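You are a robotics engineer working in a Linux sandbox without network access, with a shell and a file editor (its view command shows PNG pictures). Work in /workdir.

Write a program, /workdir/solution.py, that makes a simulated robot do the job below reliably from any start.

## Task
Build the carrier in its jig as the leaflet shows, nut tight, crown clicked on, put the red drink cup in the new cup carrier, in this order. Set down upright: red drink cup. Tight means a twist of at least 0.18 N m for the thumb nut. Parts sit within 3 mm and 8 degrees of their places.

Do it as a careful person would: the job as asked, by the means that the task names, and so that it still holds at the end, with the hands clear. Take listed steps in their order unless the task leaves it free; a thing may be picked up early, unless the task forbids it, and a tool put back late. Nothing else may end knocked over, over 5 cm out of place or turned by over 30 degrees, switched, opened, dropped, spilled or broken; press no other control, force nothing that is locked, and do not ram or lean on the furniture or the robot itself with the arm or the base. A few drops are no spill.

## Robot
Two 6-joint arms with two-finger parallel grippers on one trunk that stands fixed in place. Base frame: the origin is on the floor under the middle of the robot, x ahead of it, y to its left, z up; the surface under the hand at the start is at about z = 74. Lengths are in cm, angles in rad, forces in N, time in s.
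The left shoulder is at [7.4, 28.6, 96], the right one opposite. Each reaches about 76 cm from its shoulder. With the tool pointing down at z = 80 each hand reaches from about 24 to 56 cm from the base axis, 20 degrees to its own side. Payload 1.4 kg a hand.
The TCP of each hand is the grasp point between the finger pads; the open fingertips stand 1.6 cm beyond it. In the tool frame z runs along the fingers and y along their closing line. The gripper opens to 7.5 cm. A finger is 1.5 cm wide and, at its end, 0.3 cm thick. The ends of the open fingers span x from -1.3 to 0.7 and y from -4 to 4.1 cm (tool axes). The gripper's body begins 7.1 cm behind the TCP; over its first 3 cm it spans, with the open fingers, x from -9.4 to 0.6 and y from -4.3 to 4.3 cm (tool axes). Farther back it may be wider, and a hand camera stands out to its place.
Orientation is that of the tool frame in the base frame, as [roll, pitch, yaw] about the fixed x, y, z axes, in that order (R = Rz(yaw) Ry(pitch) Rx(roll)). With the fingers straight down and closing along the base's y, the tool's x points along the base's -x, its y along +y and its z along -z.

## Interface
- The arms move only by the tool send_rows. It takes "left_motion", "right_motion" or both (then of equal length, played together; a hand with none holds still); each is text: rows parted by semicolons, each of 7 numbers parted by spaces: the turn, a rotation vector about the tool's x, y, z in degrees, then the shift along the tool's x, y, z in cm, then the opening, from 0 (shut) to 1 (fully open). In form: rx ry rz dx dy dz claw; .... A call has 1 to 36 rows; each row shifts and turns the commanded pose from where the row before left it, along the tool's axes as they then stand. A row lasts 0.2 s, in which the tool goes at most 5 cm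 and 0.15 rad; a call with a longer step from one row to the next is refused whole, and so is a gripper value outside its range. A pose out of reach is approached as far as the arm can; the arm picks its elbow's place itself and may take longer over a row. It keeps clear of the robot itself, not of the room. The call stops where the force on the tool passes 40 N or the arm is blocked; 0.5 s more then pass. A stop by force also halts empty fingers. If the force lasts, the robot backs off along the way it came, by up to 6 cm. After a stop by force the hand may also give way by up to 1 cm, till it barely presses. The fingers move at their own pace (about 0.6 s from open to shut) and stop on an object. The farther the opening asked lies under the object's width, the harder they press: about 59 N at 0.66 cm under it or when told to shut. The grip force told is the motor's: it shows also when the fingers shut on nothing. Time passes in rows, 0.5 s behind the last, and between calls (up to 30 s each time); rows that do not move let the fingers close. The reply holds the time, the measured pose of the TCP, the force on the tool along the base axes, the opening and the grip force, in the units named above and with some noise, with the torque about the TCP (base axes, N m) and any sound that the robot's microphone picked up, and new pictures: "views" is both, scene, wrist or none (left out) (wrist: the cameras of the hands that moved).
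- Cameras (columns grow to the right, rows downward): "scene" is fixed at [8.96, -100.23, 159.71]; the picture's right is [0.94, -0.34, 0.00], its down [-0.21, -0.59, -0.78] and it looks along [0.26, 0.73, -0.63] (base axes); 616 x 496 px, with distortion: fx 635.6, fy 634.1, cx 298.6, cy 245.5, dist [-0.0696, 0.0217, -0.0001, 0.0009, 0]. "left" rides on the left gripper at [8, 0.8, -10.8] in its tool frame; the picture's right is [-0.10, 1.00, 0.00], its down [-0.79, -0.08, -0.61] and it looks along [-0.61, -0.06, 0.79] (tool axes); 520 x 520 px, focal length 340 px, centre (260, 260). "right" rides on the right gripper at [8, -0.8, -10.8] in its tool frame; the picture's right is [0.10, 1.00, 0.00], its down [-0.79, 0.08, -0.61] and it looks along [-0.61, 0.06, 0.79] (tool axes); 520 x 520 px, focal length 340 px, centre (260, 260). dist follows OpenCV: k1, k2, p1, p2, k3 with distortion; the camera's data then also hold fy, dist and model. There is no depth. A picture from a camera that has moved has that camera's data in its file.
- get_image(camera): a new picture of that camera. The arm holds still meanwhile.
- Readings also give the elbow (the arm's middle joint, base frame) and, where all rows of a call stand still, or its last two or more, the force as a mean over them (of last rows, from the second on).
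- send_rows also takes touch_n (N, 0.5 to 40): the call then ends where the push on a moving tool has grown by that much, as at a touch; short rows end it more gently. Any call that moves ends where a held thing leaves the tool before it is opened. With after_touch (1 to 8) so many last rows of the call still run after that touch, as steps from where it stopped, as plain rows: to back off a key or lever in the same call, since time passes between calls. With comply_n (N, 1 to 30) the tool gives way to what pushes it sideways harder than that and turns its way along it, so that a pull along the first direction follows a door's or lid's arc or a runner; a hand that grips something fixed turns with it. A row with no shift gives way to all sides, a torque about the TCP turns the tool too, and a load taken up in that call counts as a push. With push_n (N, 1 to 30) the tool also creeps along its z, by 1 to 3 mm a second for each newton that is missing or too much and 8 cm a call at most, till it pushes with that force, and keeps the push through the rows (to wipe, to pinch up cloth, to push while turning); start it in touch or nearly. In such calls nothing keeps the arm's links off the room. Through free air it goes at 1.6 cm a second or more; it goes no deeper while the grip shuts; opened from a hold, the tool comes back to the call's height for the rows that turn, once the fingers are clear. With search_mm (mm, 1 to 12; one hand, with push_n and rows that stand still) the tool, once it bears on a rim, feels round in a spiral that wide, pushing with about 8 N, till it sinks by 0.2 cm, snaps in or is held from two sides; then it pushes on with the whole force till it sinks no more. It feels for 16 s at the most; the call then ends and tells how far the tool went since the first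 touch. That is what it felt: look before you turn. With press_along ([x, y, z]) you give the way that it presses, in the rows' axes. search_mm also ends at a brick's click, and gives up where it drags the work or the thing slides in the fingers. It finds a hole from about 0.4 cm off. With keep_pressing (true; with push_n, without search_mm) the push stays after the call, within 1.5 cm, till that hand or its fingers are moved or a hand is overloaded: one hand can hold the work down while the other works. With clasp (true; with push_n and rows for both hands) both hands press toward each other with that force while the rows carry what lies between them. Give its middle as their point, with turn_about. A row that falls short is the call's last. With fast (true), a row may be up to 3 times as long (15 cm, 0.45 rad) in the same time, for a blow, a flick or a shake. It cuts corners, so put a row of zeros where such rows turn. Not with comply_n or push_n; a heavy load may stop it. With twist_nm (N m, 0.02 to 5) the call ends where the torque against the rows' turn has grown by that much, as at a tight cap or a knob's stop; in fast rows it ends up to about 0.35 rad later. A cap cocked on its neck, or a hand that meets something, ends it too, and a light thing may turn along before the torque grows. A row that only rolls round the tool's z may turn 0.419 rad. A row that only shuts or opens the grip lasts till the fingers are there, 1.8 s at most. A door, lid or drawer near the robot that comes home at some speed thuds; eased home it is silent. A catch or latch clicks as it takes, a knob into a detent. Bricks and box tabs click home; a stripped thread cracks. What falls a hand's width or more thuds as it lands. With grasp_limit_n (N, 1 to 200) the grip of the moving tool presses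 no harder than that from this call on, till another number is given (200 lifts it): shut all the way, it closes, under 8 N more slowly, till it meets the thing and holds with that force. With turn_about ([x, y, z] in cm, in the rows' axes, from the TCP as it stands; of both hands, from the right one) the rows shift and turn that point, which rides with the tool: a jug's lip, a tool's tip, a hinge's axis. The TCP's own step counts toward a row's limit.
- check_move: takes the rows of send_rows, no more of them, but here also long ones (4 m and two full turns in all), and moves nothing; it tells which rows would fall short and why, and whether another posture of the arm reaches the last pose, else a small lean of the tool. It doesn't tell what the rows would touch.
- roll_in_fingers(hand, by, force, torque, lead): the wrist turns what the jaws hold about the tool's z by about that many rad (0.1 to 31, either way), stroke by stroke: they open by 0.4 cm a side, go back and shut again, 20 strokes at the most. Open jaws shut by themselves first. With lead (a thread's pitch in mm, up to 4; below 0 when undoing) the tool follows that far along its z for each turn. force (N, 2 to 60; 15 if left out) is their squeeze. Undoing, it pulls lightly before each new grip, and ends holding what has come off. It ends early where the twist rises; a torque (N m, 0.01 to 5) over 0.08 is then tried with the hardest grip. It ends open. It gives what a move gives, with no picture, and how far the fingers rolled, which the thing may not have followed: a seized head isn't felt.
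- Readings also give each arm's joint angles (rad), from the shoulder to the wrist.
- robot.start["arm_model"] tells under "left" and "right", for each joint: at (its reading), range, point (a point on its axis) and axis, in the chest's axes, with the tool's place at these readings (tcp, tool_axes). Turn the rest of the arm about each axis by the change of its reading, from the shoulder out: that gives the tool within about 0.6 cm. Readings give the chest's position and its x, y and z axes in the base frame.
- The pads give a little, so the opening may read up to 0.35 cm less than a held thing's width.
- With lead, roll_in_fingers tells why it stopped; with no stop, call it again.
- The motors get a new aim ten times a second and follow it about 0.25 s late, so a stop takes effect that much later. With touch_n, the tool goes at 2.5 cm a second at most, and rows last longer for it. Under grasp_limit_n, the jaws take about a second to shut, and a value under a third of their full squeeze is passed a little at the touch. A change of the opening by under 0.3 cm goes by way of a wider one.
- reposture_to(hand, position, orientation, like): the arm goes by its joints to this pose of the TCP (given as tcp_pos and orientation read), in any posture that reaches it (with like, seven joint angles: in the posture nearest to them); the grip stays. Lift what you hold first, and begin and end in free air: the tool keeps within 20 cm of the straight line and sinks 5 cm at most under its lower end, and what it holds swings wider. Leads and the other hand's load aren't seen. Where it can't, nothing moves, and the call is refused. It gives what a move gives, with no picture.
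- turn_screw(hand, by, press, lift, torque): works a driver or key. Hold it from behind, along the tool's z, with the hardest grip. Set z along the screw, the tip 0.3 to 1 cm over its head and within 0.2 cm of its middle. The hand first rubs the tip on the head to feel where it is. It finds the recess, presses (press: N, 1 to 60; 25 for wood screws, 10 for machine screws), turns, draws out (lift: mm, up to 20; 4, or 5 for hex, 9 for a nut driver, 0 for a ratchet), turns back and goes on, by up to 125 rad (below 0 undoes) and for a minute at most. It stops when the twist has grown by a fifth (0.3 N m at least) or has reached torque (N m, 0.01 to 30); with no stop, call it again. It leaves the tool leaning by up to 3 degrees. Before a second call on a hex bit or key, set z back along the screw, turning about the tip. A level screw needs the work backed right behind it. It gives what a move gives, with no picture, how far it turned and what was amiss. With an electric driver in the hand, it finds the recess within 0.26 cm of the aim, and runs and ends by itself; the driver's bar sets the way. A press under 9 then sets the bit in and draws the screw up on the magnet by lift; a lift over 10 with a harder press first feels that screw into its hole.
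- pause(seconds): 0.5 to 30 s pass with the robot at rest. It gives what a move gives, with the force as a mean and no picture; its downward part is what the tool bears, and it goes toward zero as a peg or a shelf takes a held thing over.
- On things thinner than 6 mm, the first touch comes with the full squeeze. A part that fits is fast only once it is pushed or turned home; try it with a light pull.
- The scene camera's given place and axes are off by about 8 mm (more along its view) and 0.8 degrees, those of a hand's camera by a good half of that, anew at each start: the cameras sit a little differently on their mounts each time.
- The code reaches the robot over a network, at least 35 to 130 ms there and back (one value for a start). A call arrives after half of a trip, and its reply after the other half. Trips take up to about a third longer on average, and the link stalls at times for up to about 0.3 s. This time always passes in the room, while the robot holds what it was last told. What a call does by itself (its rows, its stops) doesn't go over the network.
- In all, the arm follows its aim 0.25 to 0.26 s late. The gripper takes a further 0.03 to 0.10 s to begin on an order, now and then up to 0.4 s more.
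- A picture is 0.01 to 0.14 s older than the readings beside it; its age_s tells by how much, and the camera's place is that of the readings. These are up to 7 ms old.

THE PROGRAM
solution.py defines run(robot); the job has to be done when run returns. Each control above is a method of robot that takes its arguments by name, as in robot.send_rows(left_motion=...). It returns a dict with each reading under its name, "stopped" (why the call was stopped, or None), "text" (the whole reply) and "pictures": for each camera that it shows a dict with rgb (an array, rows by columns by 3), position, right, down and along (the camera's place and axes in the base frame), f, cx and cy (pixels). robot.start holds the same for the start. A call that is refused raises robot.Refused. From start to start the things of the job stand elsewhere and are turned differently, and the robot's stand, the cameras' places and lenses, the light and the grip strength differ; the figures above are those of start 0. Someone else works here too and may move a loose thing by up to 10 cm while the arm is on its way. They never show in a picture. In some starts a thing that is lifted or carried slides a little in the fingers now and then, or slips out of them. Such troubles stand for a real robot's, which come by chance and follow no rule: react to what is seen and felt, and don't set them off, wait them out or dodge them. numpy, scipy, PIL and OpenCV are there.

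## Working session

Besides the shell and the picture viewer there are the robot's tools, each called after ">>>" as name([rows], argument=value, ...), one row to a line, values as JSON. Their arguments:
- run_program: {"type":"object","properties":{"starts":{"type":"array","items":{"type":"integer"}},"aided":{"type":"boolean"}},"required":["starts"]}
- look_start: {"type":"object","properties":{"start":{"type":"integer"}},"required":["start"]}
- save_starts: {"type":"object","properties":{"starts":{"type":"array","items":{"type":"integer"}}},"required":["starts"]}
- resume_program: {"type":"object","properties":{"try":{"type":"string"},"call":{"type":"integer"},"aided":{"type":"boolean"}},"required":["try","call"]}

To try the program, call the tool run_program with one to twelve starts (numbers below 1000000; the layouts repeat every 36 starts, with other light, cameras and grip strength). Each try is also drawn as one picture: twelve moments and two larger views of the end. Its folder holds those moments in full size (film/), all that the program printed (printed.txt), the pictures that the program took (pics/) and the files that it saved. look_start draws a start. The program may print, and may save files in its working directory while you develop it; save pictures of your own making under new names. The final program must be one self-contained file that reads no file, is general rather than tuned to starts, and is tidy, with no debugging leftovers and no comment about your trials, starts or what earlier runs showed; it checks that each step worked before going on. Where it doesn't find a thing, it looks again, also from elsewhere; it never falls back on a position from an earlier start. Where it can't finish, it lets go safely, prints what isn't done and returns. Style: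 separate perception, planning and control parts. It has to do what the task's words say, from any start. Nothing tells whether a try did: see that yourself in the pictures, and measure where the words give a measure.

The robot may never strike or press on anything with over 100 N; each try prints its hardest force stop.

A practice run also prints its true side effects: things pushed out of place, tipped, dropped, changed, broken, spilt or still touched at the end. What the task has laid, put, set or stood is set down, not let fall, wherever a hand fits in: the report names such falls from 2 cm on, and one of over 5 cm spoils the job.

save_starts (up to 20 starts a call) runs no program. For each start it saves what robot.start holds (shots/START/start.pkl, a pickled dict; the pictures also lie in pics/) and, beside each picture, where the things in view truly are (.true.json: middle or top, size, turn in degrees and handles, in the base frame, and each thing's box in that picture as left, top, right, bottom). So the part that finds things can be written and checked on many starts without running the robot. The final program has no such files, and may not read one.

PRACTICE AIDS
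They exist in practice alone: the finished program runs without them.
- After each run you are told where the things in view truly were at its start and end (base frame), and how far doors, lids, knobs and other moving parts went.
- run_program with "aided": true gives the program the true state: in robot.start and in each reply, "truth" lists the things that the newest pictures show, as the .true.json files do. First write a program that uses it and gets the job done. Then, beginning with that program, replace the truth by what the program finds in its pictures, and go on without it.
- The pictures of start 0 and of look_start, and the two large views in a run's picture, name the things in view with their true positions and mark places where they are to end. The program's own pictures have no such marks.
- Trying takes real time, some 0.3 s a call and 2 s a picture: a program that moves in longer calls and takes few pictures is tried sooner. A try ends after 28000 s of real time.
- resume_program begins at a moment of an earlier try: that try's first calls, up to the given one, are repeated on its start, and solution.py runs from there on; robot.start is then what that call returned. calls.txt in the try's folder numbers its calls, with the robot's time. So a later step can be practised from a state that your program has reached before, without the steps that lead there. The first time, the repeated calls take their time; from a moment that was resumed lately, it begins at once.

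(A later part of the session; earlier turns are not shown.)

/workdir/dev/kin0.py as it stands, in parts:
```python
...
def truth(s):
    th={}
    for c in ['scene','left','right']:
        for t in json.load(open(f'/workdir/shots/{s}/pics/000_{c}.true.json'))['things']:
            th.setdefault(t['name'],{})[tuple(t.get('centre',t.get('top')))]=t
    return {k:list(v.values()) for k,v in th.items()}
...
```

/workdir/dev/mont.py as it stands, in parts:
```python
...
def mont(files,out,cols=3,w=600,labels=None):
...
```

```bash
cd /workdir; cat src/45_sight.py src/60_arm.py
```

```text
# ======================================================================================
# Perception: following known things and finding the others
# ======================================================================================

class Sight:
    """Reads pictures into the estimate."""

    SUPPORT = {"crown": 0.55, "cup": 0.55, "nut": 0.55, "jig": 0.58}

    def __init__(self, estimate):
        self.estimate = estimate
        self.mirages = []

    def read(self, picture, empty=False):
        """Follow all known things. Tells for each whether it is at its place; None if it is out of view."""
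        if empty:
            self.calibrate(picture)
        picture.mask_gripper(self.estimate.mount(picture.hand))
        self.align(picture)
        seen = {thing: self.follow(picture, thing) for thing in self.estimate.known()}
        for thing, there in seen.items():
            if there is not None:
                thing.misses = 0 if there else thing.misses + 1
        return seen

    def edges(self, picture, thing, place):
        estimate = self.estimate
        camera = estimate.camera(picture.hand)
        eye = apply(inverse(place), camera[:3, 3])
        contours = [contour for solid in thing.shape.solids for contour in solid.contours(eye)]
        blockers, ray = [(thing.shape, place)], unit(camera[:3, 3] - place[:3, 3])
        for other in estimate.known():
            where = estimate.place(other)
            apart = np.linalg.norm(np.cross(where[:3, 3] - place[:3, 3], ray))
            if other is not thing and not other.shape.flat and \
                    apart < 1.4 * (thing.shape.radius + other.shape.radius) + other.shape.height:
                blockers.append((other.shape, where))
        return Edges(picture, camera, contours, place, blockers)

    def in_view(self, picture, thing):
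        place = self.estimate.place(thing)
        local = apply(inverse(self.estimate.camera(picture.hand)), place[:3, 3])
        return (abs(local[:2]).max() < 0.8 * local[2] + 1.5 * thing.shape.radius and np.linalg.norm(local) < 62
                and self.edges(picture, thing, place).share > 0.2)

    def floor(self, picture, point, radius):
        """The covariance of what one fit gets wrong however many edges it has."""
        sight = point - self.estimate.camera(picture.hand)[:3, 3]
        pixel = np.linalg.norm(sight) / picture.focal
        floor = np.diag([(0.6 * pixel / radius) ** 2] * 3 + [(0.2 * pixel) ** 2] * 3)
        floor[3:, 3:] += np.outer(sight, sight) * (0.2 * pixel / radius) ** 2
        return floor

    def calibrate(self, picture):
        """Find from the empty fingers' contours how the camera sits on its hand."""
        estimate, hand, contours = self.estimate, picture.hand, []
        for finger in finger_contours(hand, picture.width):
            middle = finger[[1, 2, 5]].mean(0)
            for a, b, count in zip(finger, finger[1:], (12, 10, 2, 4, 8, 8)):
                points = a + (np.arange(count)[:, None] + 0.5) / count * (b - a)
                out = (a + b) / 2 - middle if count < 5 else np.sign(middle[1]) * (1 if a[0] > 0 else -1) * Y
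                contours.append((points, np.tile(b - a, (count, 1)), np.tile(out, (count, 1)), "dark", 1.0))
        tool, camera = estimate.tool(hand), estimate.camera(hand)
        rows = estimate.tool_rows(hand, tool[:3, 3]) - estimate.camera_rows(hand, tool[:3, 3])
        root = np.linalg.cholesky(estimate.doubt(rows) + self.floor(picture, tool[:3, 3], 4.0))
        fit = fit_edges(lambda twist: Edges(picture, camera, contours, nudged(tool, twist), masked=False), root)
        if fit and fit.support > 0.6 and fit.surprise < 30:
            estimate.absorb(rows, root, fit)

    def align(self, picture):
        """Set the camera roughly right on all large things at once, so that none is mistaken alone."""
        estimate = self.estimate
        things = [thing for thing in estimate.known() if thing.shape.radius > 4 and not thing.holder
                  and not thing.misses and self.in_view(picture, thing)]
        if len(things) < 2:
            return
        origin = things[0].pose[:3, 3]
        rows = estimate.thing_rows(things[0]) - estimate.camera_rows(picture.hand, origin)
        if not things[0].shape.period:
            rows[2] = estimate.thing_rows(estimate["jig"])[2] - estimate.camera_rows(picture.hand, origin)[2]

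        def edges_at(twist):
            move = nudged(pose(origin), twist) @ pose(-origin)
            first, *others = [self.edges(picture, thing, move @ thing.pose) for thing in things]
            return first.join(others, origin + twist[3:])

        fit = fit_edges(edges_at, np.linalg.cholesky(2 * estimate.doubt(rows) + self.floor(picture, origin, 5.0)))
        if fit and fit.support > 0.5:
            estimate.impose(rows, fit.twist, [0.4 * DEG] * 3 + [0.12] * 3, wary=False)

    def match(self, picture, thing):
        estimate = self.estimate
        place = estimate.place(thing)
        rows = estimate.thing_rows(thing) - estimate.camera_rows(picture.hand, place[:3, 3])
        root = np.linalg.cholesky(estimate.doubt(rows) + self.floor(picture, place[:3, 3], thing.shape.radius))
        return rows, root, fit_edges(lambda twist: self.edges(picture, thing, nudged(place, twist)), root)

    def convincing(self, thing, fit):
        return fit is not None and fit.support > self.SUPPORT.get(thing.name, 0.65) and fit.surprise < 28

    def follow(self, picture, thing):
        if not self.in_view(picture, thing):
            return None
        rows, root, fit = self.match(picture, thing)
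        if fit is None or fit.share < 0.2:
            return None
        if self.convincing(thing, fit):
            self.estimate.absorb(rows, root, fit)
            thing.sightings += 1
            return True
        return False if fit.share > 0.45 else None

    # ---- finding

    def spots(self, picture, thing):
        """Places (x, y, heading) where the thing may show."""
        camera, shape = self.estimate.camera(picture.hand), thing.shape
        if not shape.colour:
            return self.scan(picture, thing)
        spots = []
        for middle, area in picture.blobs(shape.colour):
            point = picture.on_level(camera, middle, TABLE + 0.6 + shape.height * (0.6 if thing.name == "cup" else 0.3))
            if point is not None and np.linalg.norm(point - camera[:3, 3]) < 52 + shape.radius:
                size = np.sqrt(area / np.pi) * apply(inverse(camera), point)[2] / picture.focal / shape.radius
                if (0.35 if shape.radius > 3 else 0.55) < size < 1.9 and area > 25:
                    spots.append((abs(np.log(size)), (point[0], point[1], 0.0)))
        return [spot for _, spot in sorted(spots)[:5]]

    def scan(self, picture, thing):
        """Slide the thing's edges over all of the table that the picture shows."""
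        shape, camera, found = thing.shape, self.estimate.camera(picture.hand), []
        step, tile = (0.6, 12.0) if shape.flat else (0.35, 7.0)
        line = np.arange(-tile / 2, tile / 2, step)
        shifts = np.array(np.meshgrid(line, line, 0)).reshape(3, -1).T
        turns = np.arange(-shape.period / 2, shape.period / 2, 0.9 / shape.radius) if shape.period else [0]
        for x, y in itertools.product(np.arange(22, 76, tile), np.arange(-60, 64, tile)):
            middle = np.array([x, y, TABLE + (0 if shape.flat else 0.8)])
            if np.linalg.norm(middle - camera[:3, 3]) > 54 or not picture.shows(picture.project(camera, middle + shifts[::7])).any():
                continue
            for turn in turns:
                place = pose(middle, rot(turn * Z))
                eye = apply(inverse(place), camera[:3, 3])
                contours = [contour for solid in shape.solids for contour in solid.contours(eye)]
                edges = Edges(picture, camera, contours, place, masked=False)
                if edges.share > 0.4:
                    score = edges.scan(shifts, 48) * edges.share ** 0.5
                    found.append((score.max(), (*(middle + shifts[score.argmax()])[:2], turn)))
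        spots = []
        for score, spot in sorted(found, reverse=True):
            if score > 0.25 and len(spots) < 4 and not self.taken(thing, pose((*spot[:2], TABLE))) and \
                    all(np.hypot(spot[0] - other[0], spot[1] - other[1]) > 1.5 for other in spots):
                spots.append(spot)
        return spots

    def guesses(self, thing, spot):
        """Poses in which a thing may rest at a spot, each with its spread."""
        x, y, turn = spot
        name, shape = thing.name.rstrip(" 12"), thing.shape
        z, rise = (0, 0.03) if shape.flat else {"cup": (0.1, 0.4), "washer": (1.6, 0.7)}.get(name, (0.7, 0.6))
        tilt = (0.1 if shape.flat else {"cup": 1, "crown": 6}.get(name, 2)) * DEG
        sideways = 0.2 * shape.radius if shape.colour else 0.4
        spread = np.array([tilt, tilt, 8 * DEG if shape.period else 1e-3, sideways, sideways, rise])
        headings = {"sole": np.arange(-180, 180, 20) * DEG, "jig": np.array([0, -25, 25]) * DEG}.get(name, [turn])
        return [(pose((x, y, TABLE + z), rot(angle * Z)), spread) for angle in headings]

    def find(self, picture, thing):
        """Look for a thing all over the picture; take the best fit if it is convincing."""
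        estimate, hand, best = self.estimate, picture.hand, None
        for spot in self.spots(picture, thing):
            for place, spread in self.guesses(thing, spot):
                if self.taken(thing, place):
                    continue
                sight, slide = place[:3, 3] - estimate.camera(hand)[:3, 3], np.eye(6)
                slide[3:, 3:] = np.outer(sight / sight[2], Z)
                doubt = estimate.doubt(estimate.camera_rows(hand, place[:3, 3])) + np.diag(spread ** 2)
                doubt = slide @ doubt @ slide.T + np.diag(spread ** 2 * [0, 0, 0, 1, 1, 0])
                fit = fit_edges(lambda twist: self.edges(picture, thing, nudged(place, twist)), np.linalg.cholesky(doubt))
                if self.convincing(thing, fit) and fit.share > 0.5 and (best is None or fit.merit > best[0].merit):
                    best = fit, place, spread
        if best is None:
            return False
        fit, place, spread = best
        estimate.set(thing, nudged(place, fit.twist), [0.5, 0.5, 0.5, 8, 8, 8])
        rows = estimate.thing_rows(thing) - estimate.camera_rows(hand, thing.pose[:3, 3])
        estimate.impose(rows, np.zeros(6), [0.1 / thing.shape.radius ** 0.5] * 3 + [0.3, 0.3, 0.3 + 0.5 / thing.shape.radius])
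        resting = [0, 1, 5]
        estimate.impose(estimate.thing_rows(thing)[resting], twist_between(thing.pose, place)[resting], spread[resting])
        if self.follow(picture, thing):
            return True
        thing.pose = None
        return False

    def taken(self, thing, place):
        """Whether a place is off the table, holds another thing, or has fooled the eye before."""
        if not (14 < place[0, 3] < 78 and abs(place[1, 3]) < 68):
            return True
        if any(name == thing.name and gap(place, where) < 2.5 for name, where in self.mirages):
            return True
        return any(other is not thing and not other.holder and other.shape.flat == thing.shape.flat
                   and gap(place, other.pose) < 0.75 * (other.shape.radius + thing.shape.radius) + 0.3
                   for other in self.estimate.known())


# ======================================================================================
# Control: one soft arm
# ======================================================================================

class Trouble(Exception):
    """A step did not work as planned."""


class Arm:
    """Drives an arm by its joints. Friction makes each joint stop short of its aim, so the aim leads by that lag."""

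    LAG = np.array([0.35, 1.35, 0.9, 1.35, 0.95, 0.8]) * DEG
    STIFFNESS = np.array([80, 80, 80, 10, 10, 10.0])

    def __init__(self, robot, estimate, planner, hand):
        self.robot, self.estimate, self.planner, self.hand = robot, estimate, planner, hand
        self.kinematics = estimate.kinematics[hand]
        self.aim, self.sure = self.kinematics.zero, False
        self.lag = {1: self.LAG.copy(), -1: self.LAG.copy()}
        self.opening = FULL_OPENING
        self.note(robot.start)

    @property
    def joints(self):
        return self.estimate.joints[self.hand]

    @property
    def tool(self):
        return self.estimate.tool(self.hand)

    def note(self, reply):
        self.reply = reply
        self.width, self.force = reply[f"{self.hand}_width"], np.array(reply[f"{self.hand}_force"])
        self.torque = np.array(reply[f"{self.hand}_torque"])
        self.estimate.moved(self.hand, np.array(reply[f"{self.hand}_joint angles"])[Kinematics.JOINTS])

    def send(self, aims, openings=None, **options):
        """Play joint aims, one a row. False if the robot cut them short."""
        openings = [self.opening] * len(aims) if openings is None else openings
        rows, last = [], self.kinematics.forward(self.aim)
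        for aim, opening in zip(aims, openings):
            aim = np.clip(aim, self.kinematics.low + [0, 0, 0.27, 0, 0, 0] + 0.004, self.kinematics.high - 0.004)
            twist = twist_between(last, self.kinematics.forward(aim))
            count = int(max(np.linalg.norm(twist[:3]) / 0.14, np.linalg.norm(twist[3:]) / 4.6)) + 1
            for share in np.arange(1, count + 1) / count:
                tool = self.kinematics.forward(self.aim + share * (aim - self.aim))
                step, last = inverse(last) @ tool, tool
                numbers = [*rotvec(step) / DEG, *step[:3, 3], np.clip(opening / FULL_OPENING, 0, 1)]
                rows.append(" ".join(f"{number:.5f}" for number in numbers))
            self.aim, self.opening = aim, opening
        for first in range(0, len(rows), 36):
            reply = self.robot.send_rows(**{f"{self.hand}_motion": ";".join(rows[first:first + 36])}, **options)
            self.note(reply)
            if reply["stopped"] or any("out of reach" in key for key in reply):
                log("STOPPED", self.hand, reply["stopped"], [k for k in reply if "out of" in k])  #D
                self.aim, self.sure = self.joints, False
                return False
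        return True

    def anchor(self):
        """Make the robot's aim known again, by sending it to where the arm is. Only in free air."""
        self.aim = np.clip(self.joints, self.kinematics.low + 0.02, self.kinematics.high - 0.02)
        tool = self.kinematics.forward(self.aim)
        self.note(self.robot.reposture_to(hand=self.hand, position=tool[:3, 3].tolist(),
                                          orientation=Rotation.from_matrix(tool[:3, :3]).as_euler("xyz").tolist(),
                                          like=np.insert(self.aim, 2, 0).tolist()))
        self.sure = True

    def lead(self, path, least=0.1 * DEG):
        """The aims that draw the joints along a path, and the way that each joint last goes."""
        at, aim, way, aims = self.joints.copy(), self.aim.copy(), np.zeros(6), []
        for joints in path:
            for sign in (1, -1):
                going = sign * (joints - at) > least
                aim[going], at[going], way[going] = (joints + sign * self.lag[sign])[going], joints[going], sign
            aims.append(aim.copy())
        return aims, way

    def follow(self, path, hold=0, learn=True):
        """Go along joint readings, one a row."""
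        if not np.isfinite(path).all():
            raise Trouble("a pose is out of reach")
        before = self.joints
        aims, way = self.lead(path)
        done = self.send(aims + aims[-1:] * hold)
        if done and learn:
            for sign in (1, -1):
                seen = np.clip(sign * (self.aim - self.joints), -0.3 * DEG, 2.2 * self.LAG + 0.3 * DEG)
                moved = (way == sign) & (abs(self.joints - before) > 0.2 * DEG)
                self.lag[sign][moved] += 0.6 * (seen - self.lag[sign])[moved]
                stuck = (way == sign) & ~moved
                self.lag[sign][stuck] = np.minimum(self.lag[sign] + 0.08 * DEG, 2.2 * self.LAG + 0.3 * DEG)[stuck]
        return done

    def paced(self, path, speed):
        """The path thinned out to rows of about speed cm, with a gentle start and end."""
        path = np.vstack([self.joints, path])
        tools = [self.kinematics.forward(joints) for joints in path]
        twists = np.array([twist_between(a, b) for a, b in zip(tools, tools[1:])])
        lengths = np.maximum(np.linalg.norm(twists[:, 3:], axis=1), 28 * np.linalg.norm(twists[:, :3], axis=1)) + 1e-6
        ways = unit(twists[:, 3:])
        corners = np.r_[0, (ways[1:] * ways[:-1]).sum(1) < 0.7] * (lengths > 0.1)
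        along = np.r_[0, np.cumsum(lengths + 0.8 * speed * corners)]
        phase = np.linspace(0, 1, int(1.25 * along[-1] / speed) + 3)[1:]
        marks = along[-1] * (phase - 0.25 * np.sin(2 * np.pi * phase) / (2 * np.pi))
        return np.array([np.interp(marks, along, column) for column in path.T]).T

    def travel(self, goal, speed=3.0):
        """Go to a tool pose over whatever lies between."""
        if not self.sure:
            self.anchor()
        path = self.planner.route(self.hand, goal, max(self.width, self.opening))
        if path is None:
            raise Trouble("there is no free way")
        if not self.follow(self.paced(path, speed), hold=1):
            raise Trouble("the arm was stopped on its way")

    def slide(self, goal, speed=1.0, learn=True):
        """Go straight to a tool pose."""
        path = self.planner.line(self.hand, self.tool, goal, 0.5)
        if not np.isfinite(path).all():
            raise Trouble("a pose is out of reach")
        return self.follow(self.paced(path, speed), learn=learn)

    def settle(self, goal, point, tolerance, tries=5):
        """Correct until a point of the tool is within tolerance of where the goal has it."""
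        for _ in range(tries):
            miss = apply(goal, point) - apply(self.tool, point)
            turn = np.linalg.norm(rotvec(goal[:3, :3] @ self.tool[:3, :3].T))
            log("   settle", miss * 10, round(turn / DEG, 2))  #D
            if np.linalg.norm(miss * [1, 1, 0.6]) < tolerance and turn < 1.0 * DEG:
                return True
            self.follow(self.estimate.readings(self.hand, goal)[None])
        return False

    def grip(self, opening):
        self.send([self.aim], [opening])

    def relax(self):
        """Aim at where the joints are, so that nothing springs when the fingers let go."""
        self.send([self.joints])

    def give(self, force, point):
        """How far the aims must lead for the tool to push at a point with this force."""
        return self.kinematics.jacobian(self.joints, point)[3:].T @ force / 100 / self.STIFFNESS

    def picture(self):
        reply = self.robot.get_image(camera=self.hand)
        self.note(reply)
        return Picture(reply["pictures"][self.hand], self.hand, self.width)
```

```bash
cd /workdir; cat src/50_plan.py; cat dev/lib.py dev/ex.py dev/kin0.py dev/t_survey.py dev/t_plan.py; cat solution.py
```

```text
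# ======================================================================================
# Planning: grips, free paths and places to look from
# ======================================================================================

TIP = np.array([0.05, 0.0, 1.7])


@dataclass
class Grip:
    """tool is the tool's pose in the part's frame; the widths are the part's and the fingers' beside it."""
    tool: np.ndarray
    width: float
    approach: float
    release: float
    cost: float = 0.0


def make_grip(point, yaw, pitch, roll, *widths, cost=0.0):
    """The fingertips meet at point; roll leans the closing line."""
    turn = rot(yaw * DEG * Z) @ rot(roll * DEG * X) @ pointing(0, pitch * DEG)
    point = rot(yaw * DEG * Z) @ point
    return Grip(pose(point - turn @ TIP, turn), *widths, cost + (pitch / 22) ** 2 + (pitch < 0) * 0.3)


def grips(name):
    """All the ways to hold a part. Round parts get one heading here, as any other is alike."""
    pitches, sides = range(-12, 39, 5), (-1, 1)
    table = {
        "sole": [((0, 0, 1.0), yaw, 0, *((1.55, 3.6, 2.6) if yaw % 180 else (2.15, 4.2, 3.2))) for yaw in (0, 90, -90)],
        "ballast": [((0, 0, 0.25), yaw, 0, 5.2, 7.0, 6.2) for yaw in (90, -90)],
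        "magnet": [((0, 0, 1.15), 0, 0, 1.6, 3.4, 2.0)],
        "shell": [((0, 5.16 * side, 2.85), 0, 0, 0.4, 2.0, 1.4) for side in sides],
        "washer": [((0, 0, -0.1), 0, 0, 3.2, 5.0, 4.0)],
        "nut": [((0, 0, 0.55), 0, 0, 2.6, 4.4, 3.4)],
        "crown": [((0, 3.6 * side, 2.75), 0, -19 * side, 0.9, 2.6, 2.0) for side in sides],
        "cup": [((0, 3.6 * side, 6.7), 0, -8 * side, 0.1, 2.0, 1.4) for side in sides],
    }
    return [make_grip(np.array(point), yaw, pitch, roll, *widths)
            for point, yaw, roll, *widths in table[name.rstrip(" 12")] for pitch in pitches]


def gripper_points(hand, width):
    """Points on the fingers, the gripper's body and the camera, in tool axes."""
    points = []
    for z in (1.7, 1.2, 0.7, 0.2, -0.4, -1.0, -1.8, -2.7, -3.8, -5.0):
        back = np.interp(z, (-5, -2.7, 0.25, 1.7), (-6.3, -4.4, -1.96, -0.57))
        thick = np.interp(z, (-5, -1, 1.7), (2.4, 0.78, 0.32))
        for x in np.linspace(back, 0.5, 3 + int(-back / 1.2)):
            points += [(x, side * (width / 2 + y), z) for side in (-1, 1) for y in (0, thick)]
    points += itertools.product((-9.4, -6, -3, 0.6), (-4.6, -1.5, 1.5, 4.6), (-7.1, -10))
    return np.vstack([points, camera_mount(hand)[:3, 3] + list(itertools.product((-2, 2), repeat=3))])


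def shape_points(shape):
    rims = [solid.rim(z)[0][::3] for solid in shape.solids for z in (solid.bottom, solid.top)]
    return np.vstack(rims)


@dataclass
class Move:
    """One way to carry a part: who holds it how, and how its frame is spun about its axis at both ends."""
    hand: str
    grip: Grip
    lift_spin: float
    set_spin: float
    cost: float


class Planner:
    CARRY = 5.0

    def __init__(self, estimate):
        self.estimate = estimate

    def clearance(self, points, ignore=(), extra=()):
        """How far these points (base frame) stay from the table and all resting things."""
        points = points.reshape(-1, 3)
        least = points[:, 2].min() - TABLE
        things = [(t.shape, t.pose) for t in self.estimate.known() if not t.holder and t not in ignore]
        for shape, place in things + list(extra):
            near = points[(points[:, 2] < place[2, 3] + shape.height + 3)
                          & (np.hypot(*(points[:, :2] - place[:2, 3]).T) < 1.45 * shape.radius + 4)]
            if len(near):
                local = apply(inverse(place), near)
                least = min(least, *(-solid.depth(local).max() for solid in shape.solids))
        return least

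    def strain(self, hand, tools):
        """How awkward tool poses are for an arm; infinite where it cannot take them."""
        joints = self.estimate.readings(hand, tools)
        room = self.estimate.kinematics[hand].room(joints)
        stretch = np.maximum(1.0 - joints[..., 2], 0)
        cost = 5 * stretch ** 2 + 0.25 * joints[..., 5] ** 2 + 2 * (joints[..., 4] - np.pi / 2) ** 2 + 0.05 / (room + 0.02)
        return np.where(room > 0.05, cost, np.inf)

    def best_spin(self, hand, thing, grip, place, spins, width, rise, need):
        """The spin at which a grip on the thing at place is easiest, with its cost."""
        tools = np.array([place @ pose(turn=rot(spin * Z)) @ grip.tool for spin in spins])
        raised = tools.copy()
        raised[:, 2, 3] += rise
        costs = self.strain(hand, tools) + 0.3 * self.strain(hand, raised)
        points, best = gripper_points(hand, width), (np.inf, 0.0)
        for i in np.argsort(costs):
            if costs[i] >= best[0]:
                break
            swept = apply(tools[i], points) + np.array([0, 0.8, 2])[:, None, None] * Z
            lowest = swept[0, :, 2].min()
            swept = swept[swept[..., 2] > lowest + 0.3]
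            room = self.clearance(swept, [thing])
            if room > need:
                best = min(best, (costs[i] + 6 * max(0.5 - room, 0), spins[i]))
        return best

    def spins(self, thing, lifting):
        if thing.name == "washer" and lifting and self.estimate["crown board"].pose is not None:
            board = self.estimate["crown board"].pose
            if thing.pose[2, 3] > board[2, 3] + 1.6:
                along = heading(board) - heading(thing.pose)
                return along + np.array([0, -12, 12, -24, 24, 180, 168, 192]) * DEG
        return np.arange(-np.pi, np.pi, thing.shape.period or 10 * DEG) + np.pi

    def moves(self, thing, start, goal, hands=HANDS):
        """The ways to carry a thing from start to goal in one grip, best first."""
        found = []
        for hand, grip in itertools.product(hands, grips(thing.name)):
            cost, lift_spin = self.best_spin(hand, thing, grip, start, self.spins(thing, True), grip.approach, self.CARRY, 0.1)
            if cost < np.inf:
                more, set_spin = self.best_spin(hand, thing, grip, goal, self.spins(thing, False), grip.release, self.CARRY, 0.0)
                if more < np.inf:
                    found.append(Move(hand, grip, lift_spin, set_spin, 0.5 * cost + more + grip.cost))
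        return sorted(found, key=lambda move: move.cost)

    def view(self, hand, point, distance, pitches=range(0, 36, 5), headings=(0, -20, 20, -45, 45)):
        """A tool pose whose camera has the point in the free part of its picture; None if there is none."""
        base = self.estimate.kinematics[hand].base
        outward, options = np.arctan2(*(point - base)[1::-1]), []
        for pitch, turn, far in itertools.product(pitches, headings, (1, 1.15, 1.35)):
            axes = pointing(outward + turn * DEG, pitch * DEG)
            eye = point - far * distance * axes @ [-np.sin(15 * DEG), 0, np.cos(15 * DEG)]
            tool = pose(eye - axes @ camera_mount(hand)[:3, 3], axes)
            options.append((0.4 * self.strain(hand, tool) + (pitch / 20) ** 2 + (turn / 45) ** 2 + 5 * (far - 1), tool))
        for cost, tool in sorted(options, key=lambda option: option[0]):
            if cost < np.inf and self.clearance(apply(tool, gripper_points(hand, FULL_OPENING))) > 2.5:
                return tool
        return None

    def line(self, hand, start, goal, step=1.0):
        """Joint readings along the straight way between two tool poses."""
        twist = twist_between(start, goal)
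        count = int(max(np.linalg.norm(twist[3:]), 25 * np.linalg.norm(twist[:3])) / step) + 1
        return self.estimate.readings(hand, np.array([nudged(start, twist * (i + 1) / count) for i in range(count)]))

    def route(self, hand, goal, width):
        """Joint readings along a free way to a tool pose: up, across and down. None if there is none."""
        estimate, kinematics = self.estimate, self.estimate.kinematics[hand]
        start, body = estimate.tool(hand), gripper_points(hand, width)
        for thing in estimate.known():
            if thing.holder == hand:
                body = np.vstack([body, apply(thing.pose, shape_points(thing.shape))])
        if kinematics.room(estimate.readings(hand, goal)) < 0:
            return None
        best = (-np.inf, None)
        floors = [apply(end, body)[:, 2].min() for end in (start, goal)]
        wanted = min(1.5, *(0.8 * self.clearance(apply(end, body)) for end in (start, goal)))
        for level in TABLE + np.array([0, 3.5, 5, 6.5, 8, 10, 12, 15]):
            ends = [self.raised(hand, end, level - floor) for end, floor in zip((start, goal), floors)]
            first, last = (estimate.readings(hand, end) for end in ends)
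            count = int(abs(last - first).max() / 0.025) + 2
            across = first + np.linspace(0, 1, count)[:, None] * (last - first)
            tools = np.array([estimate.tool(hand, joints) for joints in across])
            heights = np.linspace(ends[0][2, 3], ends[1][2, 3], count)
            levelled = tools.copy()
            levelled[:, 2, 3] = np.maximum(heights, tools[:, 2, 3])
            joints = estimate.readings(hand, levelled)
            if (kinematics.room(joints) > 0).all():
                across, tools = joints, levelled
            room = min(self.clearance(np.array([apply(tool, body) for tool in tools[::2]])),
                       self.clearance(np.array([apply(tool, body) for tool in tools[count // 4:1 - count // 4 or None:2]])) - (count > 8) * 0.5)
            path = np.vstack([self.line(hand, start, ends[0]), across, self.line(hand, ends[1], goal)])
            if np.isfinite(path).all() and room > best[0]:
                best = room, path
            if best[0] >= wanted:
                break
        return best[1] if best[0] > min(0.3, wanted) - 1e-3 else None

    def raised(self, hand, tool, rise):
        """The tool lifted by up to rise, drawn in toward the shoulder where the arm needs that."""
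        inward = unit((self.estimate.kinematics[hand].base - tool[:3, 3]) * [1, 1, 0])
        for share, draw in itertools.product((1, 0.7, 0.4), (0, 0.4, 0.8)):
            higher = shifted(tool, share * max(rise, 0) * (Z + draw * inward))
            if self.estimate.kinematics[hand].room(self.estimate.readings(hand, higher)) > 0.02:
                return higher
        return tool
import sys,glob,time; sys.path.insert(0,'/workdir/dev')
import ex,kin0
from mont import mont
for _f in sorted(glob.glob('/workdir/src/[0-9]*.py')): exec(compile(open(_f).read(),_f,'exec'))
np.set_printoptions(precision=2,suppress=True,linewidth=170)
def overlay(S,pic,things=None,z=1):
    E=S.estimate;im=cv2.resize(pic.rgb[...,::-1].copy(),None,fx=z,fy=z,interpolation=cv2.INTER_CUBIC)
    for t in things or E.known():
        if t.pose is None: continue
        e=S.edges(pic,t,E.place(t))
        if len(e.points)<1: continue
        o,c=e.measure(2.0)
        for u,ok in zip(e.pixels,(abs(o)<1.1)&(c>.3)):
            cv2.circle(im,tuple(np.round(((u+.5)*z-.5)*4).astype(int)),4,(255,0,255) if ok else (255,255,0),-1,cv2.LINE_AA,2)
    return im
TN={'carrier jig':'jig','carrier sole':'sole','ballast weight':'ballast','sensor magnet':'magnet','carrier shell':'shell','washer':'washer','thumb nut':'nut','carrier crown':'crown','red drink cup':'cup','crown parts board':'crown board','sole parts board':'sole board'}
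def terr(t,place,truth):
    c=[x for x in truth if TN.get(x['name'])==t.name.rstrip(' 12')]
    if not c: return None
    m=apply(place,[.8 if t.name=='sole' else 0,0,t.shape.height/2+(.4 if t.name=='crown board' else 0)])
    x=min(c,key=lambda x:np.linalg.norm(m-x['centre']))
    return np.r_[m-x['centre'],wrap(heading(place)-(x['yaw']+90)*DEG,t.shape.period)/DEG if t.shape.period else 0,lean(place)/DEG-x['tilt']]
import numpy as np,pickle,cv2,sys
from kin0 import *
np.set_printoptions(precision=2,suppress=True,linewidth=170)
def Rof(o): return Rot.from_euler('xyz',o).as_matrix()
class Rec:
    def __init__(s,robot):
        s.r=robot;s.start=robot.start;s.f=open('rec.pkl','wb');s.save('start',{},robot.start);s.last=robot.start;s.Refused=robot.Refused
    def save(s,n,k,r):
        d=dict(r); d['pictures']={c:{**{a:b for a,b in p.items() if a!='rgb'},'png':cv2.imencode('.png',p['rgb'])[1]} for c,p in r.get('pictures',{}).items()}
        pickle.dump((n,k,d),s.f);s.f.flush()
    def __getattr__(s,n):
        def f(**k):
            r=getattr(s.r,n)(**k);s.save(n,k,r)
            if n!='check_move': s.last=r
            return r
        return f
def load(run):
    out=[];f=open(f'/workdir/runs/{run}/rec.pkl','rb')
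    while True:
        try: n,k,d=pickle.load(f)
        except EOFError: break
        for p in d['pictures'].values(): p['rgb']=cv2.imdecode(p.pop('png'),1)
        out.append((n,k,d))
    return out
class Arm:
    def __init__(s,robot,h):
        s.r=robot;s.h=h;s.p=np.array(robot.start[h+'_tcp_pos']);s.R=Rof(robot.start[h+'_orientation']);s.g=1
        s.k=Kin(robot.start,h); s.q=s.k.q0.copy()
        s.cam=np.array([8,.8 if h=='left' else -.8,-10.8])
    def ok(s,p,R):
        q,e=s.k.ik(np.array(p,float),R,s.q)
        return e<.02 and q[2]>.35 and (q>s.k.lim[:,0]+.03).all() and (q<s.k.lim[:,1]-.03).all()
    def move(s,p,R=None,views='wrist',step=3,g=None,wait=1,**k):
        p=np.array(p,float); R=s.R if R is None else R
        if g is not None: s.g=g
        rv=logm(s.R.T@R)
        n=int(max(np.linalg.norm(p-s.p)/step,np.linalg.norm(rv)/0.12))+1
        for i in range(1,n+1):
            if not s.ok(s.p+(p-s.p)*i/n,s.R@rotm(rv*i/n)): print('UNREACH',p,i,n); return None
        rows=[];Rc=s.R
        for i in range(n):
            d=Rc.T@(p-s.p)/n
            rows.append(' '.join('%.4f'%v for v in [*np.degrees(rv/n),*d,s.g]))
            Rc=Rc@rotm(rv/n)
        rows+=['0 0 0 0 0 0 %f'%s.g]*wait
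        r=s.r.send_rows(**{s.h+'_motion':';'.join(rows)},views=views,**k)
        s.p=p;s.R=R;s.q=s.k.ik(p,R,s.q)[0]
        s.rep(r)
        return r
    def rep(s,r):
        Rm=Rof(r[s.h+'_orientation'])
        print(s.h[0],'cmd',s.p,'err',np.array(r[s.h+'_tcp_pos'])-s.p,np.degrees(logm(Rm@s.R.T)),'dq',np.degrees(np.array(r[s.h+'_joint angles'])[J]-s.q),'F',r[s.h+'_force'],'w',r[s.h+'_width'],r['stopped'] or '',[k for k in r if 'out of' in k or 'sound' in k])
    def view(s,O,D,yaw,pitch,ang=18,**k):
        R=ori(yaw,pitch); a=np.radians(ang)
        d=R@np.array([-np.sin(a),0,np.cos(a)])
        p=np.array(O)-D*d-R@s.cam
        if p[2]<83: print('LOW',p); return
        return s.move(p,R,**k)
import numpy as np,pickle,json
from scipy.spatial.transform import Rotation as Rot
def rotm(v):
    t=np.linalg.norm(v)
    if t<1e-12: return np.eye(3)
    k=v/t;K=np.array([[0,-k[2],k[1]],[k[2],0,-k[0]],[-k[1],k[0],0]])
    return np.eye(3)+np.sin(t)*K+(1-np.cos(t))*K@K
def logm(R): return Rot.from_matrix(R).as_rotvec()
DOWN=np.diag([-1.,1,-1])
def ori(yaw=0,pitch=0): return rotm(np.array([0,0,np.radians(yaw)]))@rotm(np.array([0,-np.radians(pitch),0]))@DOWN
J=[0,1,3,4,5,6]
class Kin:
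    def __init__(s,start,h):
        m=start['arm_model'][h]; c=np.array(start['chest position'])
        s.q0=np.array(m['at'])[J]; s.lim=np.array(m['range'])[J]
        s.pt=np.array(m['point'])[J]+c; s.ax=np.array(m['axis'])[J]; s.ax/=np.linalg.norm(s.ax,axis=1)[:,None]
        s.p0=np.array(m['tcp'])+c; s.R0=Rot.from_matrix(np.array(m['tool_axes']).T).as_matrix()
    def fk(s,q,full=False):
        R=np.eye(3);t=np.zeros(3);A=[];P=[]
        for i in range(6):
            A.append(R@s.ax[i]);P.append(R@s.pt[i]+t)
            r=rotm(s.ax[i]*(q[i]-s.q0[i]))
            t=t+R@(s.pt[i]-r@s.pt[i]);R=R@r
        p=R@s.p0+t
        if full: return p,R@s.R0,np.array(A),np.array(P)
        return p,R@s.R0
    def ik(s,p,R,q=None):
        q=s.q0.copy() if q is None else q.copy()
        for it in range(60):
            pc,Rc,A,P=s.fk(q,True)
            e=np.r_[p-pc,20*logm(R@Rc.T)]
            if np.linalg.norm(e)<1e-3: break
            Jm=np.vstack([np.cross(A,pc-P).T,20*A.T])
            d=np.linalg.solve(Jm.T@Jm+0.5*np.eye(6),Jm.T@e)
            d*=min(1,0.4/np.abs(d).max())
            q=np.clip(q+d,s.lim[:,0],s.lim[:,1])
        return q,np.linalg.norm(e)
def start(s): return pickle.load(open(f'/workdir/shots/{s}/start.pkl','rb'))
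def truth(s):
    th={}
    for c in ['scene','left','right']:
        for t in json.load(open(f'/workdir/shots/{s}/pics/000_{c}.true.json'))['things']:
            th.setdefault(t['name'],{})[tuple(t.get('centre',t.get('top')))]=t
    return {k:list(v.values()) for k,v in th.items()}
if __name__=='__main__':
    np.set_printoptions(precision=3,suppress=True,linewidth=150)
    for s in (0,1,5):
      for h in ('left','right'):
        k=Kin(start(s),h)
        p,R,A,P=k.fk(np.array([0,0,np.pi/2,np.pi/2,np.pi/2,0]),True)
        print(h,p,R.ravel()); print(np.c_[A,P])
    k=Kin(start(0),'left')
    for pitch in (-20,-10,0,10,20,30,40,60,80):
        for z in (76,80,86,92,100):
            ok=[]
            q=None
            for r in range(10,80):
                q,e=k.ik(np.array([6+r,30,z]),ori(0,pitch),np.array([0,.5,1.5,1,1.57,0]))
                if e<.05 and q[2]>0.3: ok.append(r)
            print(f'{pitch}/{z}:{ok[:1]}-{ok[-1:]}',end=' ')
        print()
from lib import *
ims=[];lab=[];V=len(sys.argv)<=2
for s in sys.argv[1:]:
    L=ex.load(f'007_start{s}');E=Estimate(L[0][2]);S=Sight(E);t0=time.time()
    tr=[t for v in kin0.truth(int(s)).values() for t in v];log=''
    for i in (5,4,3,6,7,8,12,11,10,13,14,15):
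        d=L[i][2]
        for h,p in d['pictures'].items():
            E.moved(h,np.array(L[i-1][2][h+'_joint angles'])[Kinematics.JOINTS]);E.moved(h,np.array(d[h+'_joint angles'])[Kinematics.JOINTS])
            pic=Picture(p,h,d[h+'_width']);log+=f' [{i}]'
            for t,r in S.read(pic,True).items():
                if r is False: log+=f' -{t.name}'
                if t.misses>t.sightings-1: t.pose=None
            for t in E.things.values():
                if t.pose is None and S.find(pic,t): log+=f' +{t.name}'
            if V: ims.append(overlay(S,pic)[:390]);lab.append(f'{s}:{i}')
    print('START',s,'time',round(time.time()-t0,1),log)
    e0=terr(E['jig'],E['jig'].pose,tr)*[1,1,0,0,0];print('   shift',e0[:2],end=' ')
    for t in E.things.values():
        if t.pose is None: print('MISSING',t.name,end=' ');continue
        e=terr(t,t.pose,tr)-e0
        if V or abs(e[:2]).max()>.45 or abs(e[2])>.2 or abs(e[3:]).max()>2.5: print(t.name,t.sightings,e,end=' ')
    print()
if ims: mont(ims,'/workdir/dev/m1.png',4,490,lab)
from lib import *
def world(s):
    st=kin0.start(s);E=Estimate(st);tr=kin0.truth(s);n=0
    for k,v in tr.items():
        if k not in TN: continue
        for x in v:
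            name=TN[k]
            if name=='magnet': n+=1;name+=f' {n}'
            t=E[name];R=rot((x['yaw']+90)*DEG*Z) if t.shape.period else np.eye(3)
            c=np.array(x['centre'])-R@[.8*(name=='sole'),0,t.shape.height/2+(.4 if name=='crown board' else 0)]
            if t.shape.flat: c[2]=74
            t.pose=pose(c,R)
    return E
if __name__=='__main__':
  for s in map(int,sys.argv[1:]):
    E=world(s);P=Planner(E);J=E['jig'].pose;out=f'{s:2d}';t0=time.time()
    for name,g in (('sole',(0,0,1.2)),('ballast',(0,0,1.6)),('magnet 1',(0,2.6,1.9)),('magnet 2',(0,-2.6,1.9)),('shell',(0,0,1.6)),('washer',(0,0,4.3)),('nut',(0,0,4.5)),('crown',(0,0,4.1)),('cup',(0,0,6.7))):
        t=E[name]
        if t.pose is None: continue
        goal=J@pose(g);m=P.moves(t,t.pose,goal)
        if m:
            m=m[0];a=goal@pose(turn=rot(m.set_spin*Z))@m.grip.tool
            out+=f' {name[:3]}:{m.hand[0]}{np.arccos(-a[2,2])/DEG:.0f}/{m.cost:.1f}'
        else: out+=f' {name[:3]}:NONE   '
        t.pose=goal
    print(out,f'{time.time()-t0:.0f}s',flush=True)
import sys; sys.path.insert(0,'/workdir/dev')
from ex import Rec,Rof
exec(open('/workdir/src/10_geometry.py').read())
np.set_printoptions(precision=2,suppress=True,linewidth=170)
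class A:
    def __init__(s,r,h):
        s.r=r;s.h=h;s.K=Kinematics(r.start,h);s.c=s.K.zero.copy();s.g=1;s.q=s.c.copy()
    def rows(s,qs):
        T=s.K.forward(s.c);out=[]
        for q in qs:
            N=s.K.forward(q);D=inverse(T)@N;T=N
            out.append(' '.join('%.5f'%v for v in [*rotvec(D)/DEG,*D[:3,3],s.g]))
        return ';'.join(out)
    def send(s,qs,tag='',**k):
        r=s.r.send_rows(**{s.h+'_motion':s.rows(qs)},**k);s.c=qs[-1].copy();return s.rd(r,tag)
    def rd(s,r,tag):
        q0=s.q;s.q=s.K.solve(pose(r[s.h+'_tcp_pos'],Rof(r[s.h+'_orientation'])));s.qr=np.array(r[s.h+'_joint angles'])[s.K.JOINTS];s.q=s.qr
        tau=s.K.jacobian(s.q).T@np.r_[r[s.h+'_torque'],np.array(r[s.h+'_force'])/100]
        print(f"{tag:8s} t{r['clock']:.1f} q-c",(s.q-s.c)/DEG,'moved',(s.q-q0)/DEG,'tau',tau,'z',r[s.h+'_tcp_pos'][2],'F',r[s.h+'_force'],r['stopped'] or '')
        return r
    def go(s,q,tag='go',n=None,hold=1,**k):
        tw=twist_between(s.K.forward(s.c),s.K.forward(q))
        n=n or int(max(np.linalg.norm(tw[:3])/.1,np.linalg.norm(tw[3:])/3))+1
        return s.send([s.c+(q-s.c)*(i+1)/n for i in range(n)]+[q]*hold,tag,**k)
def run(robot):
    robot=Rec(robot)
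    for h,sg in (('left',1),('right',-1)):
        a=A(robot,h)
        a.go(a.K.solve(pose([27,sg*36,100],pointing(0,.1))))
        setattr(robot,h,a)
    for h,sg in (('left',1),('right',-1)):
        a=getattr(robot,h)
        for x,y,yaw,pitch,g in ((27,32,0,4,1),(28,6,-25,4,.6),(44,8,-20,14,1),(44,33,5,14,.3),(60,36,8,25,1),(59,12,-15,25,1)):
            R=pointing(sg*yaw*DEG,pitch*DEG);d=R@[-np.sin(13*DEG),0,np.cos(13*DEG)]
            T=pose(np.array([x,sg*y,75])-39*d-R@[8,sg*.8,-10.8],R);q=a.K.solve(T);print(T[:3,3],a.K.room(q));a.g=g
            a.go(q,hold=2,views='wrist')
        a.go(a.K.solve(pose([24,sg*44,100],pointing(sg*.6,.1))))
```

View /workdir/start0/pics/000_scene.png

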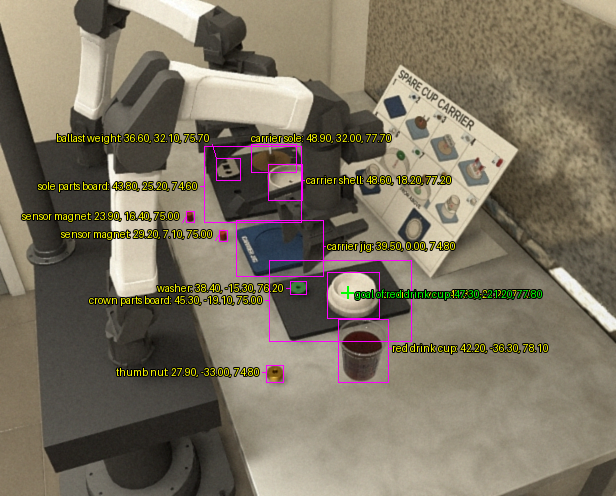

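```bash
cd /workdir/dev; cat mont.py tab.py; python3 t_survey.py 30; python3 -c "
import kin0,json
t=kin0.truth(0)
for k,v in t.items():
    for x in v: print(json.dumps(x))
"; ls ../runs/005_start0 ../runs/005_start0/pics | head -60
```

```text
import sys,cv2,numpy as np
def mont(files,out,cols=3,w=600,labels=None):
    ims=[]
    for i,f in enumerate(files):
        im=cv2.imread(f) if isinstance(f,str) else f
        h=int(im.shape[0]*w/im.shape[1]); im=cv2.resize(im,(w,h),interpolation=cv2.INTER_AREA if w<im.shape[1] else cv2.INTER_CUBIC)
        cv2.putText(im,labels[i] if labels else (f[-28:] if isinstance(f,str) else str(i)),(4,16),0,0.5,(0,255,255),1)
        ims.append(im)
    H=max(i.shape[0] for i in ims)
    rows=(len(ims)+cols-1)//cols
    M=np.zeros((rows*H,cols*w,3),np.uint8)
    for i,im in enumerate(ims): M[i//cols*H:i//cols*H+im.shape[0],i%cols*w:i%cols*w+w]=im
    cv2.imwrite(out,M)
if __name__=='__main__':
    mont(sys.argv[4:],sys.argv[1],int(sys.argv[2]),int(sys.argv[3]))
import json,pickle,glob,numpy as np
for s in range(36):
    th={}
    for c in ['scene','left','right']:
        for t in json.load(open(f'shots/{s}/pics/000_{c}.true.json'))['things']:
            k=t['name']
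            p=t.get('centre',t.get('top'))
            th.setdefault(k,{})[tuple(p)]=t
    d=pickle.load(open(f'shots/{s}/start.pkl','rb'))
    print('START',s,'cam',d['pictures']['scene']['position'],d['pictures']['scene']['f'],d['pictures']['scene']['rgb'].shape,'L',d['left_tcp_pos'],'R',d['right_tcp_pos'],'chest',d['chest position'], d['pictures']['left']['f'])
    print('  '+' | '.join(f"{k.replace('carrier ','').replace(' parts board','B').replace('sensor ','')} {p[0]},{p[1]},{p[2]} y{t['yaw']:.0f}" for k,v in th.items() for p,t in v.items() if k!='new cup carrier'))
START 30 time 13.7  [5] +jig +crown board +washer [4] +magnet 1 [3] +sole board +ballast +magnet 2 [6] +sole +shell [7] [8] +crown [12] [11] +cup +nut [10] [13] [14] [15]
   shift [-0.35 -0.48] jig 9 [ 0.    0.   -0.04 -0.6   0.08] sole board 3 [ 0.28  0.09  0.   -0.91  0.03] crown board 10 [-0.19 -0.18 -0.02 -0.26  0.04] sole 2 [ 0.5   0.25 -0.05 -0.98  0.37] shell 2 [ 0.35  0.06 -0.11  0.    0.08] ballast 2 [ 0.33  0.28  0.01 -0.67  0.84] crown 5 [-0.36 -0.27  0.07  0.   -0.95] cup 3 [-0.51 -0.05  0.19  0.    0.69] magnet 1 5 [0.03 0.2  0.08 0.   1.16] magnet 2 1 [0.1  0.33 0.17 0.   0.59] washer 8 [-0.14 -0.12  0.04  0.    2.56] nut 3 [ -0.64  -0.25  -0.08   0.   -89.18] 
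{"name": "carrier jig", "centre": [39.5, 0.0, 74.8], "size": [15.0, 15.0, 1.6], "yaw": -90.0, "tilt": 0, "foot_top_z": [74.0, 75.5], "box": [401, 118, 520, 264]}
{"name": "carrier sole", "centre": [48.9, 32.0, 77.7], "size": [10.1, 11.6, 5.1], "yaw": -93.0, "tilt": 0, "foot_top_z": [75.2, 80.3]}
{"name": "ballast weight", "centre": [36.6, 32.1, 75.7], "size": [8.6, 5.2, 1.0], "yaw": -93.0, "tilt": 0, "foot_top_z": [75.2, 76.2]}
{"name": "sensor magnet", "centre": [23.9, 16.4, 75.0], "size": [1.6, 1.6, 2.0], "yaw": 127.0, "tilt": 0, "foot_top_z": [74.0, 76.0]}
{"name": "sensor magnet", "centre": [29.2, 7.1, 75.0], "size": [1.6, 1.6, 2.0], "yaw": -147.0, "tilt": 0, "foot_top_z": [74.0, 76.0]}
{"name": "carrier shell", "centre": [48.6, 18.2, 77.2], "size": [10.7, 10.7, 4.0], "yaw": -93.0, "tilt": 0, "foot_top_z": [75.2, 79.2]}
{"name": "washer", "centre": [38.4, -15.3, 76.2], "size": [3.2, 3.2, 0.4], "yaw": -92.0, "tilt": 0, "foot_top_z": [76.0, 76.4], "box": [349, 160, 383, 192]}
{"name": "thumb nut", "centre": [27.9, -33.0, 74.8], "size": [2.7, 2.7, 1.6], "yaw": 20.0, "tilt": 0, "foot_top_z": [74.0, 75.6], "box": [167, 0, 207, 30]}
{"name": "carrier crown", "centre": [47.3, -21.2, 77.0], "size": [9.7, 9.5, 3.6], "yaw": -162.0, "tilt": 0, "foot_top_z": [75.2, 78.8], "box": [244, 199, 332, 284]}
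{"name": "red drink cup", "centre": [42.2, -36.3, 78.1], "size": [7.7, 7.5, 8.2], "yaw": -87.0, "tilt": 0, "foot_top_z": [74.0, 82.2], "box": [78, 144, 181, 253]}
{"name": "new cup carrier", "top": [47.3, -21.2, 77.8], "size": [6.6, 6.6], "yaw": -162.0}
{"name": "crown parts board", "centre": [45.3, -19.1, 75.0], "size": [15.0, 24.0, 2.0], "yaw": -92.0, "tilt": 0, "foot_top_z": [74.0, 76.0], "box": [228, 94, 422, 304]}
{"name": "sole parts board", "centre": [43.8, 25.2, 74.6], "size": [26.0, 24.0, 1.2], "yaw": -93.0, "tilt": 0, "foot_top_z": [74.0, 75.2], "box": [502, 284, 520, 312]}
../runs/005_start0:
calls.txt
film
film.png
pics
printed.txt
rec.pkl
solution.py

../runs/005_start0/pics:
000_left.json
000_left.png
000_right.json
000_right.png
000_scene.json
000_scene.png
002_left.json
002_left.png
004_left.json
004_left.png
005_left.json
005_left.png
006_left.json
006_left.png
008_left.json
008_left.png
009_left.json
009_left.png
011_left.json
011_left.png
012_left.json
012_left.png
013_left.json
013_left.png
015_left.json
015_left.png
016_left.json
016_left.png
017_left.json
017_left.png
019_left.json
019_left.png
020_left.json
020_left.png
022_left.json
022_left.png
023_left.json
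023_left.png
025_left.json
025_left.png
026_left.json
026_left.png
027_left.json
027_left.png
029_left.json
029_left.png
030_left.json
030_left.png
032_left.json
032_left.png
```

```bash
cd /workdir/dev; ls ../runs/005_start0/pics/*.png | wc -l; python3 - <<'E'
import glob
from mont import mont
f=sorted(glob.glob('/workdir/runs/005_start0/pics/0*.png'))[3:]
print(len(f))
mont(f[::2][:20],'/workdir/dev/m2.png',5,400)
E
```

```text
51
48
```

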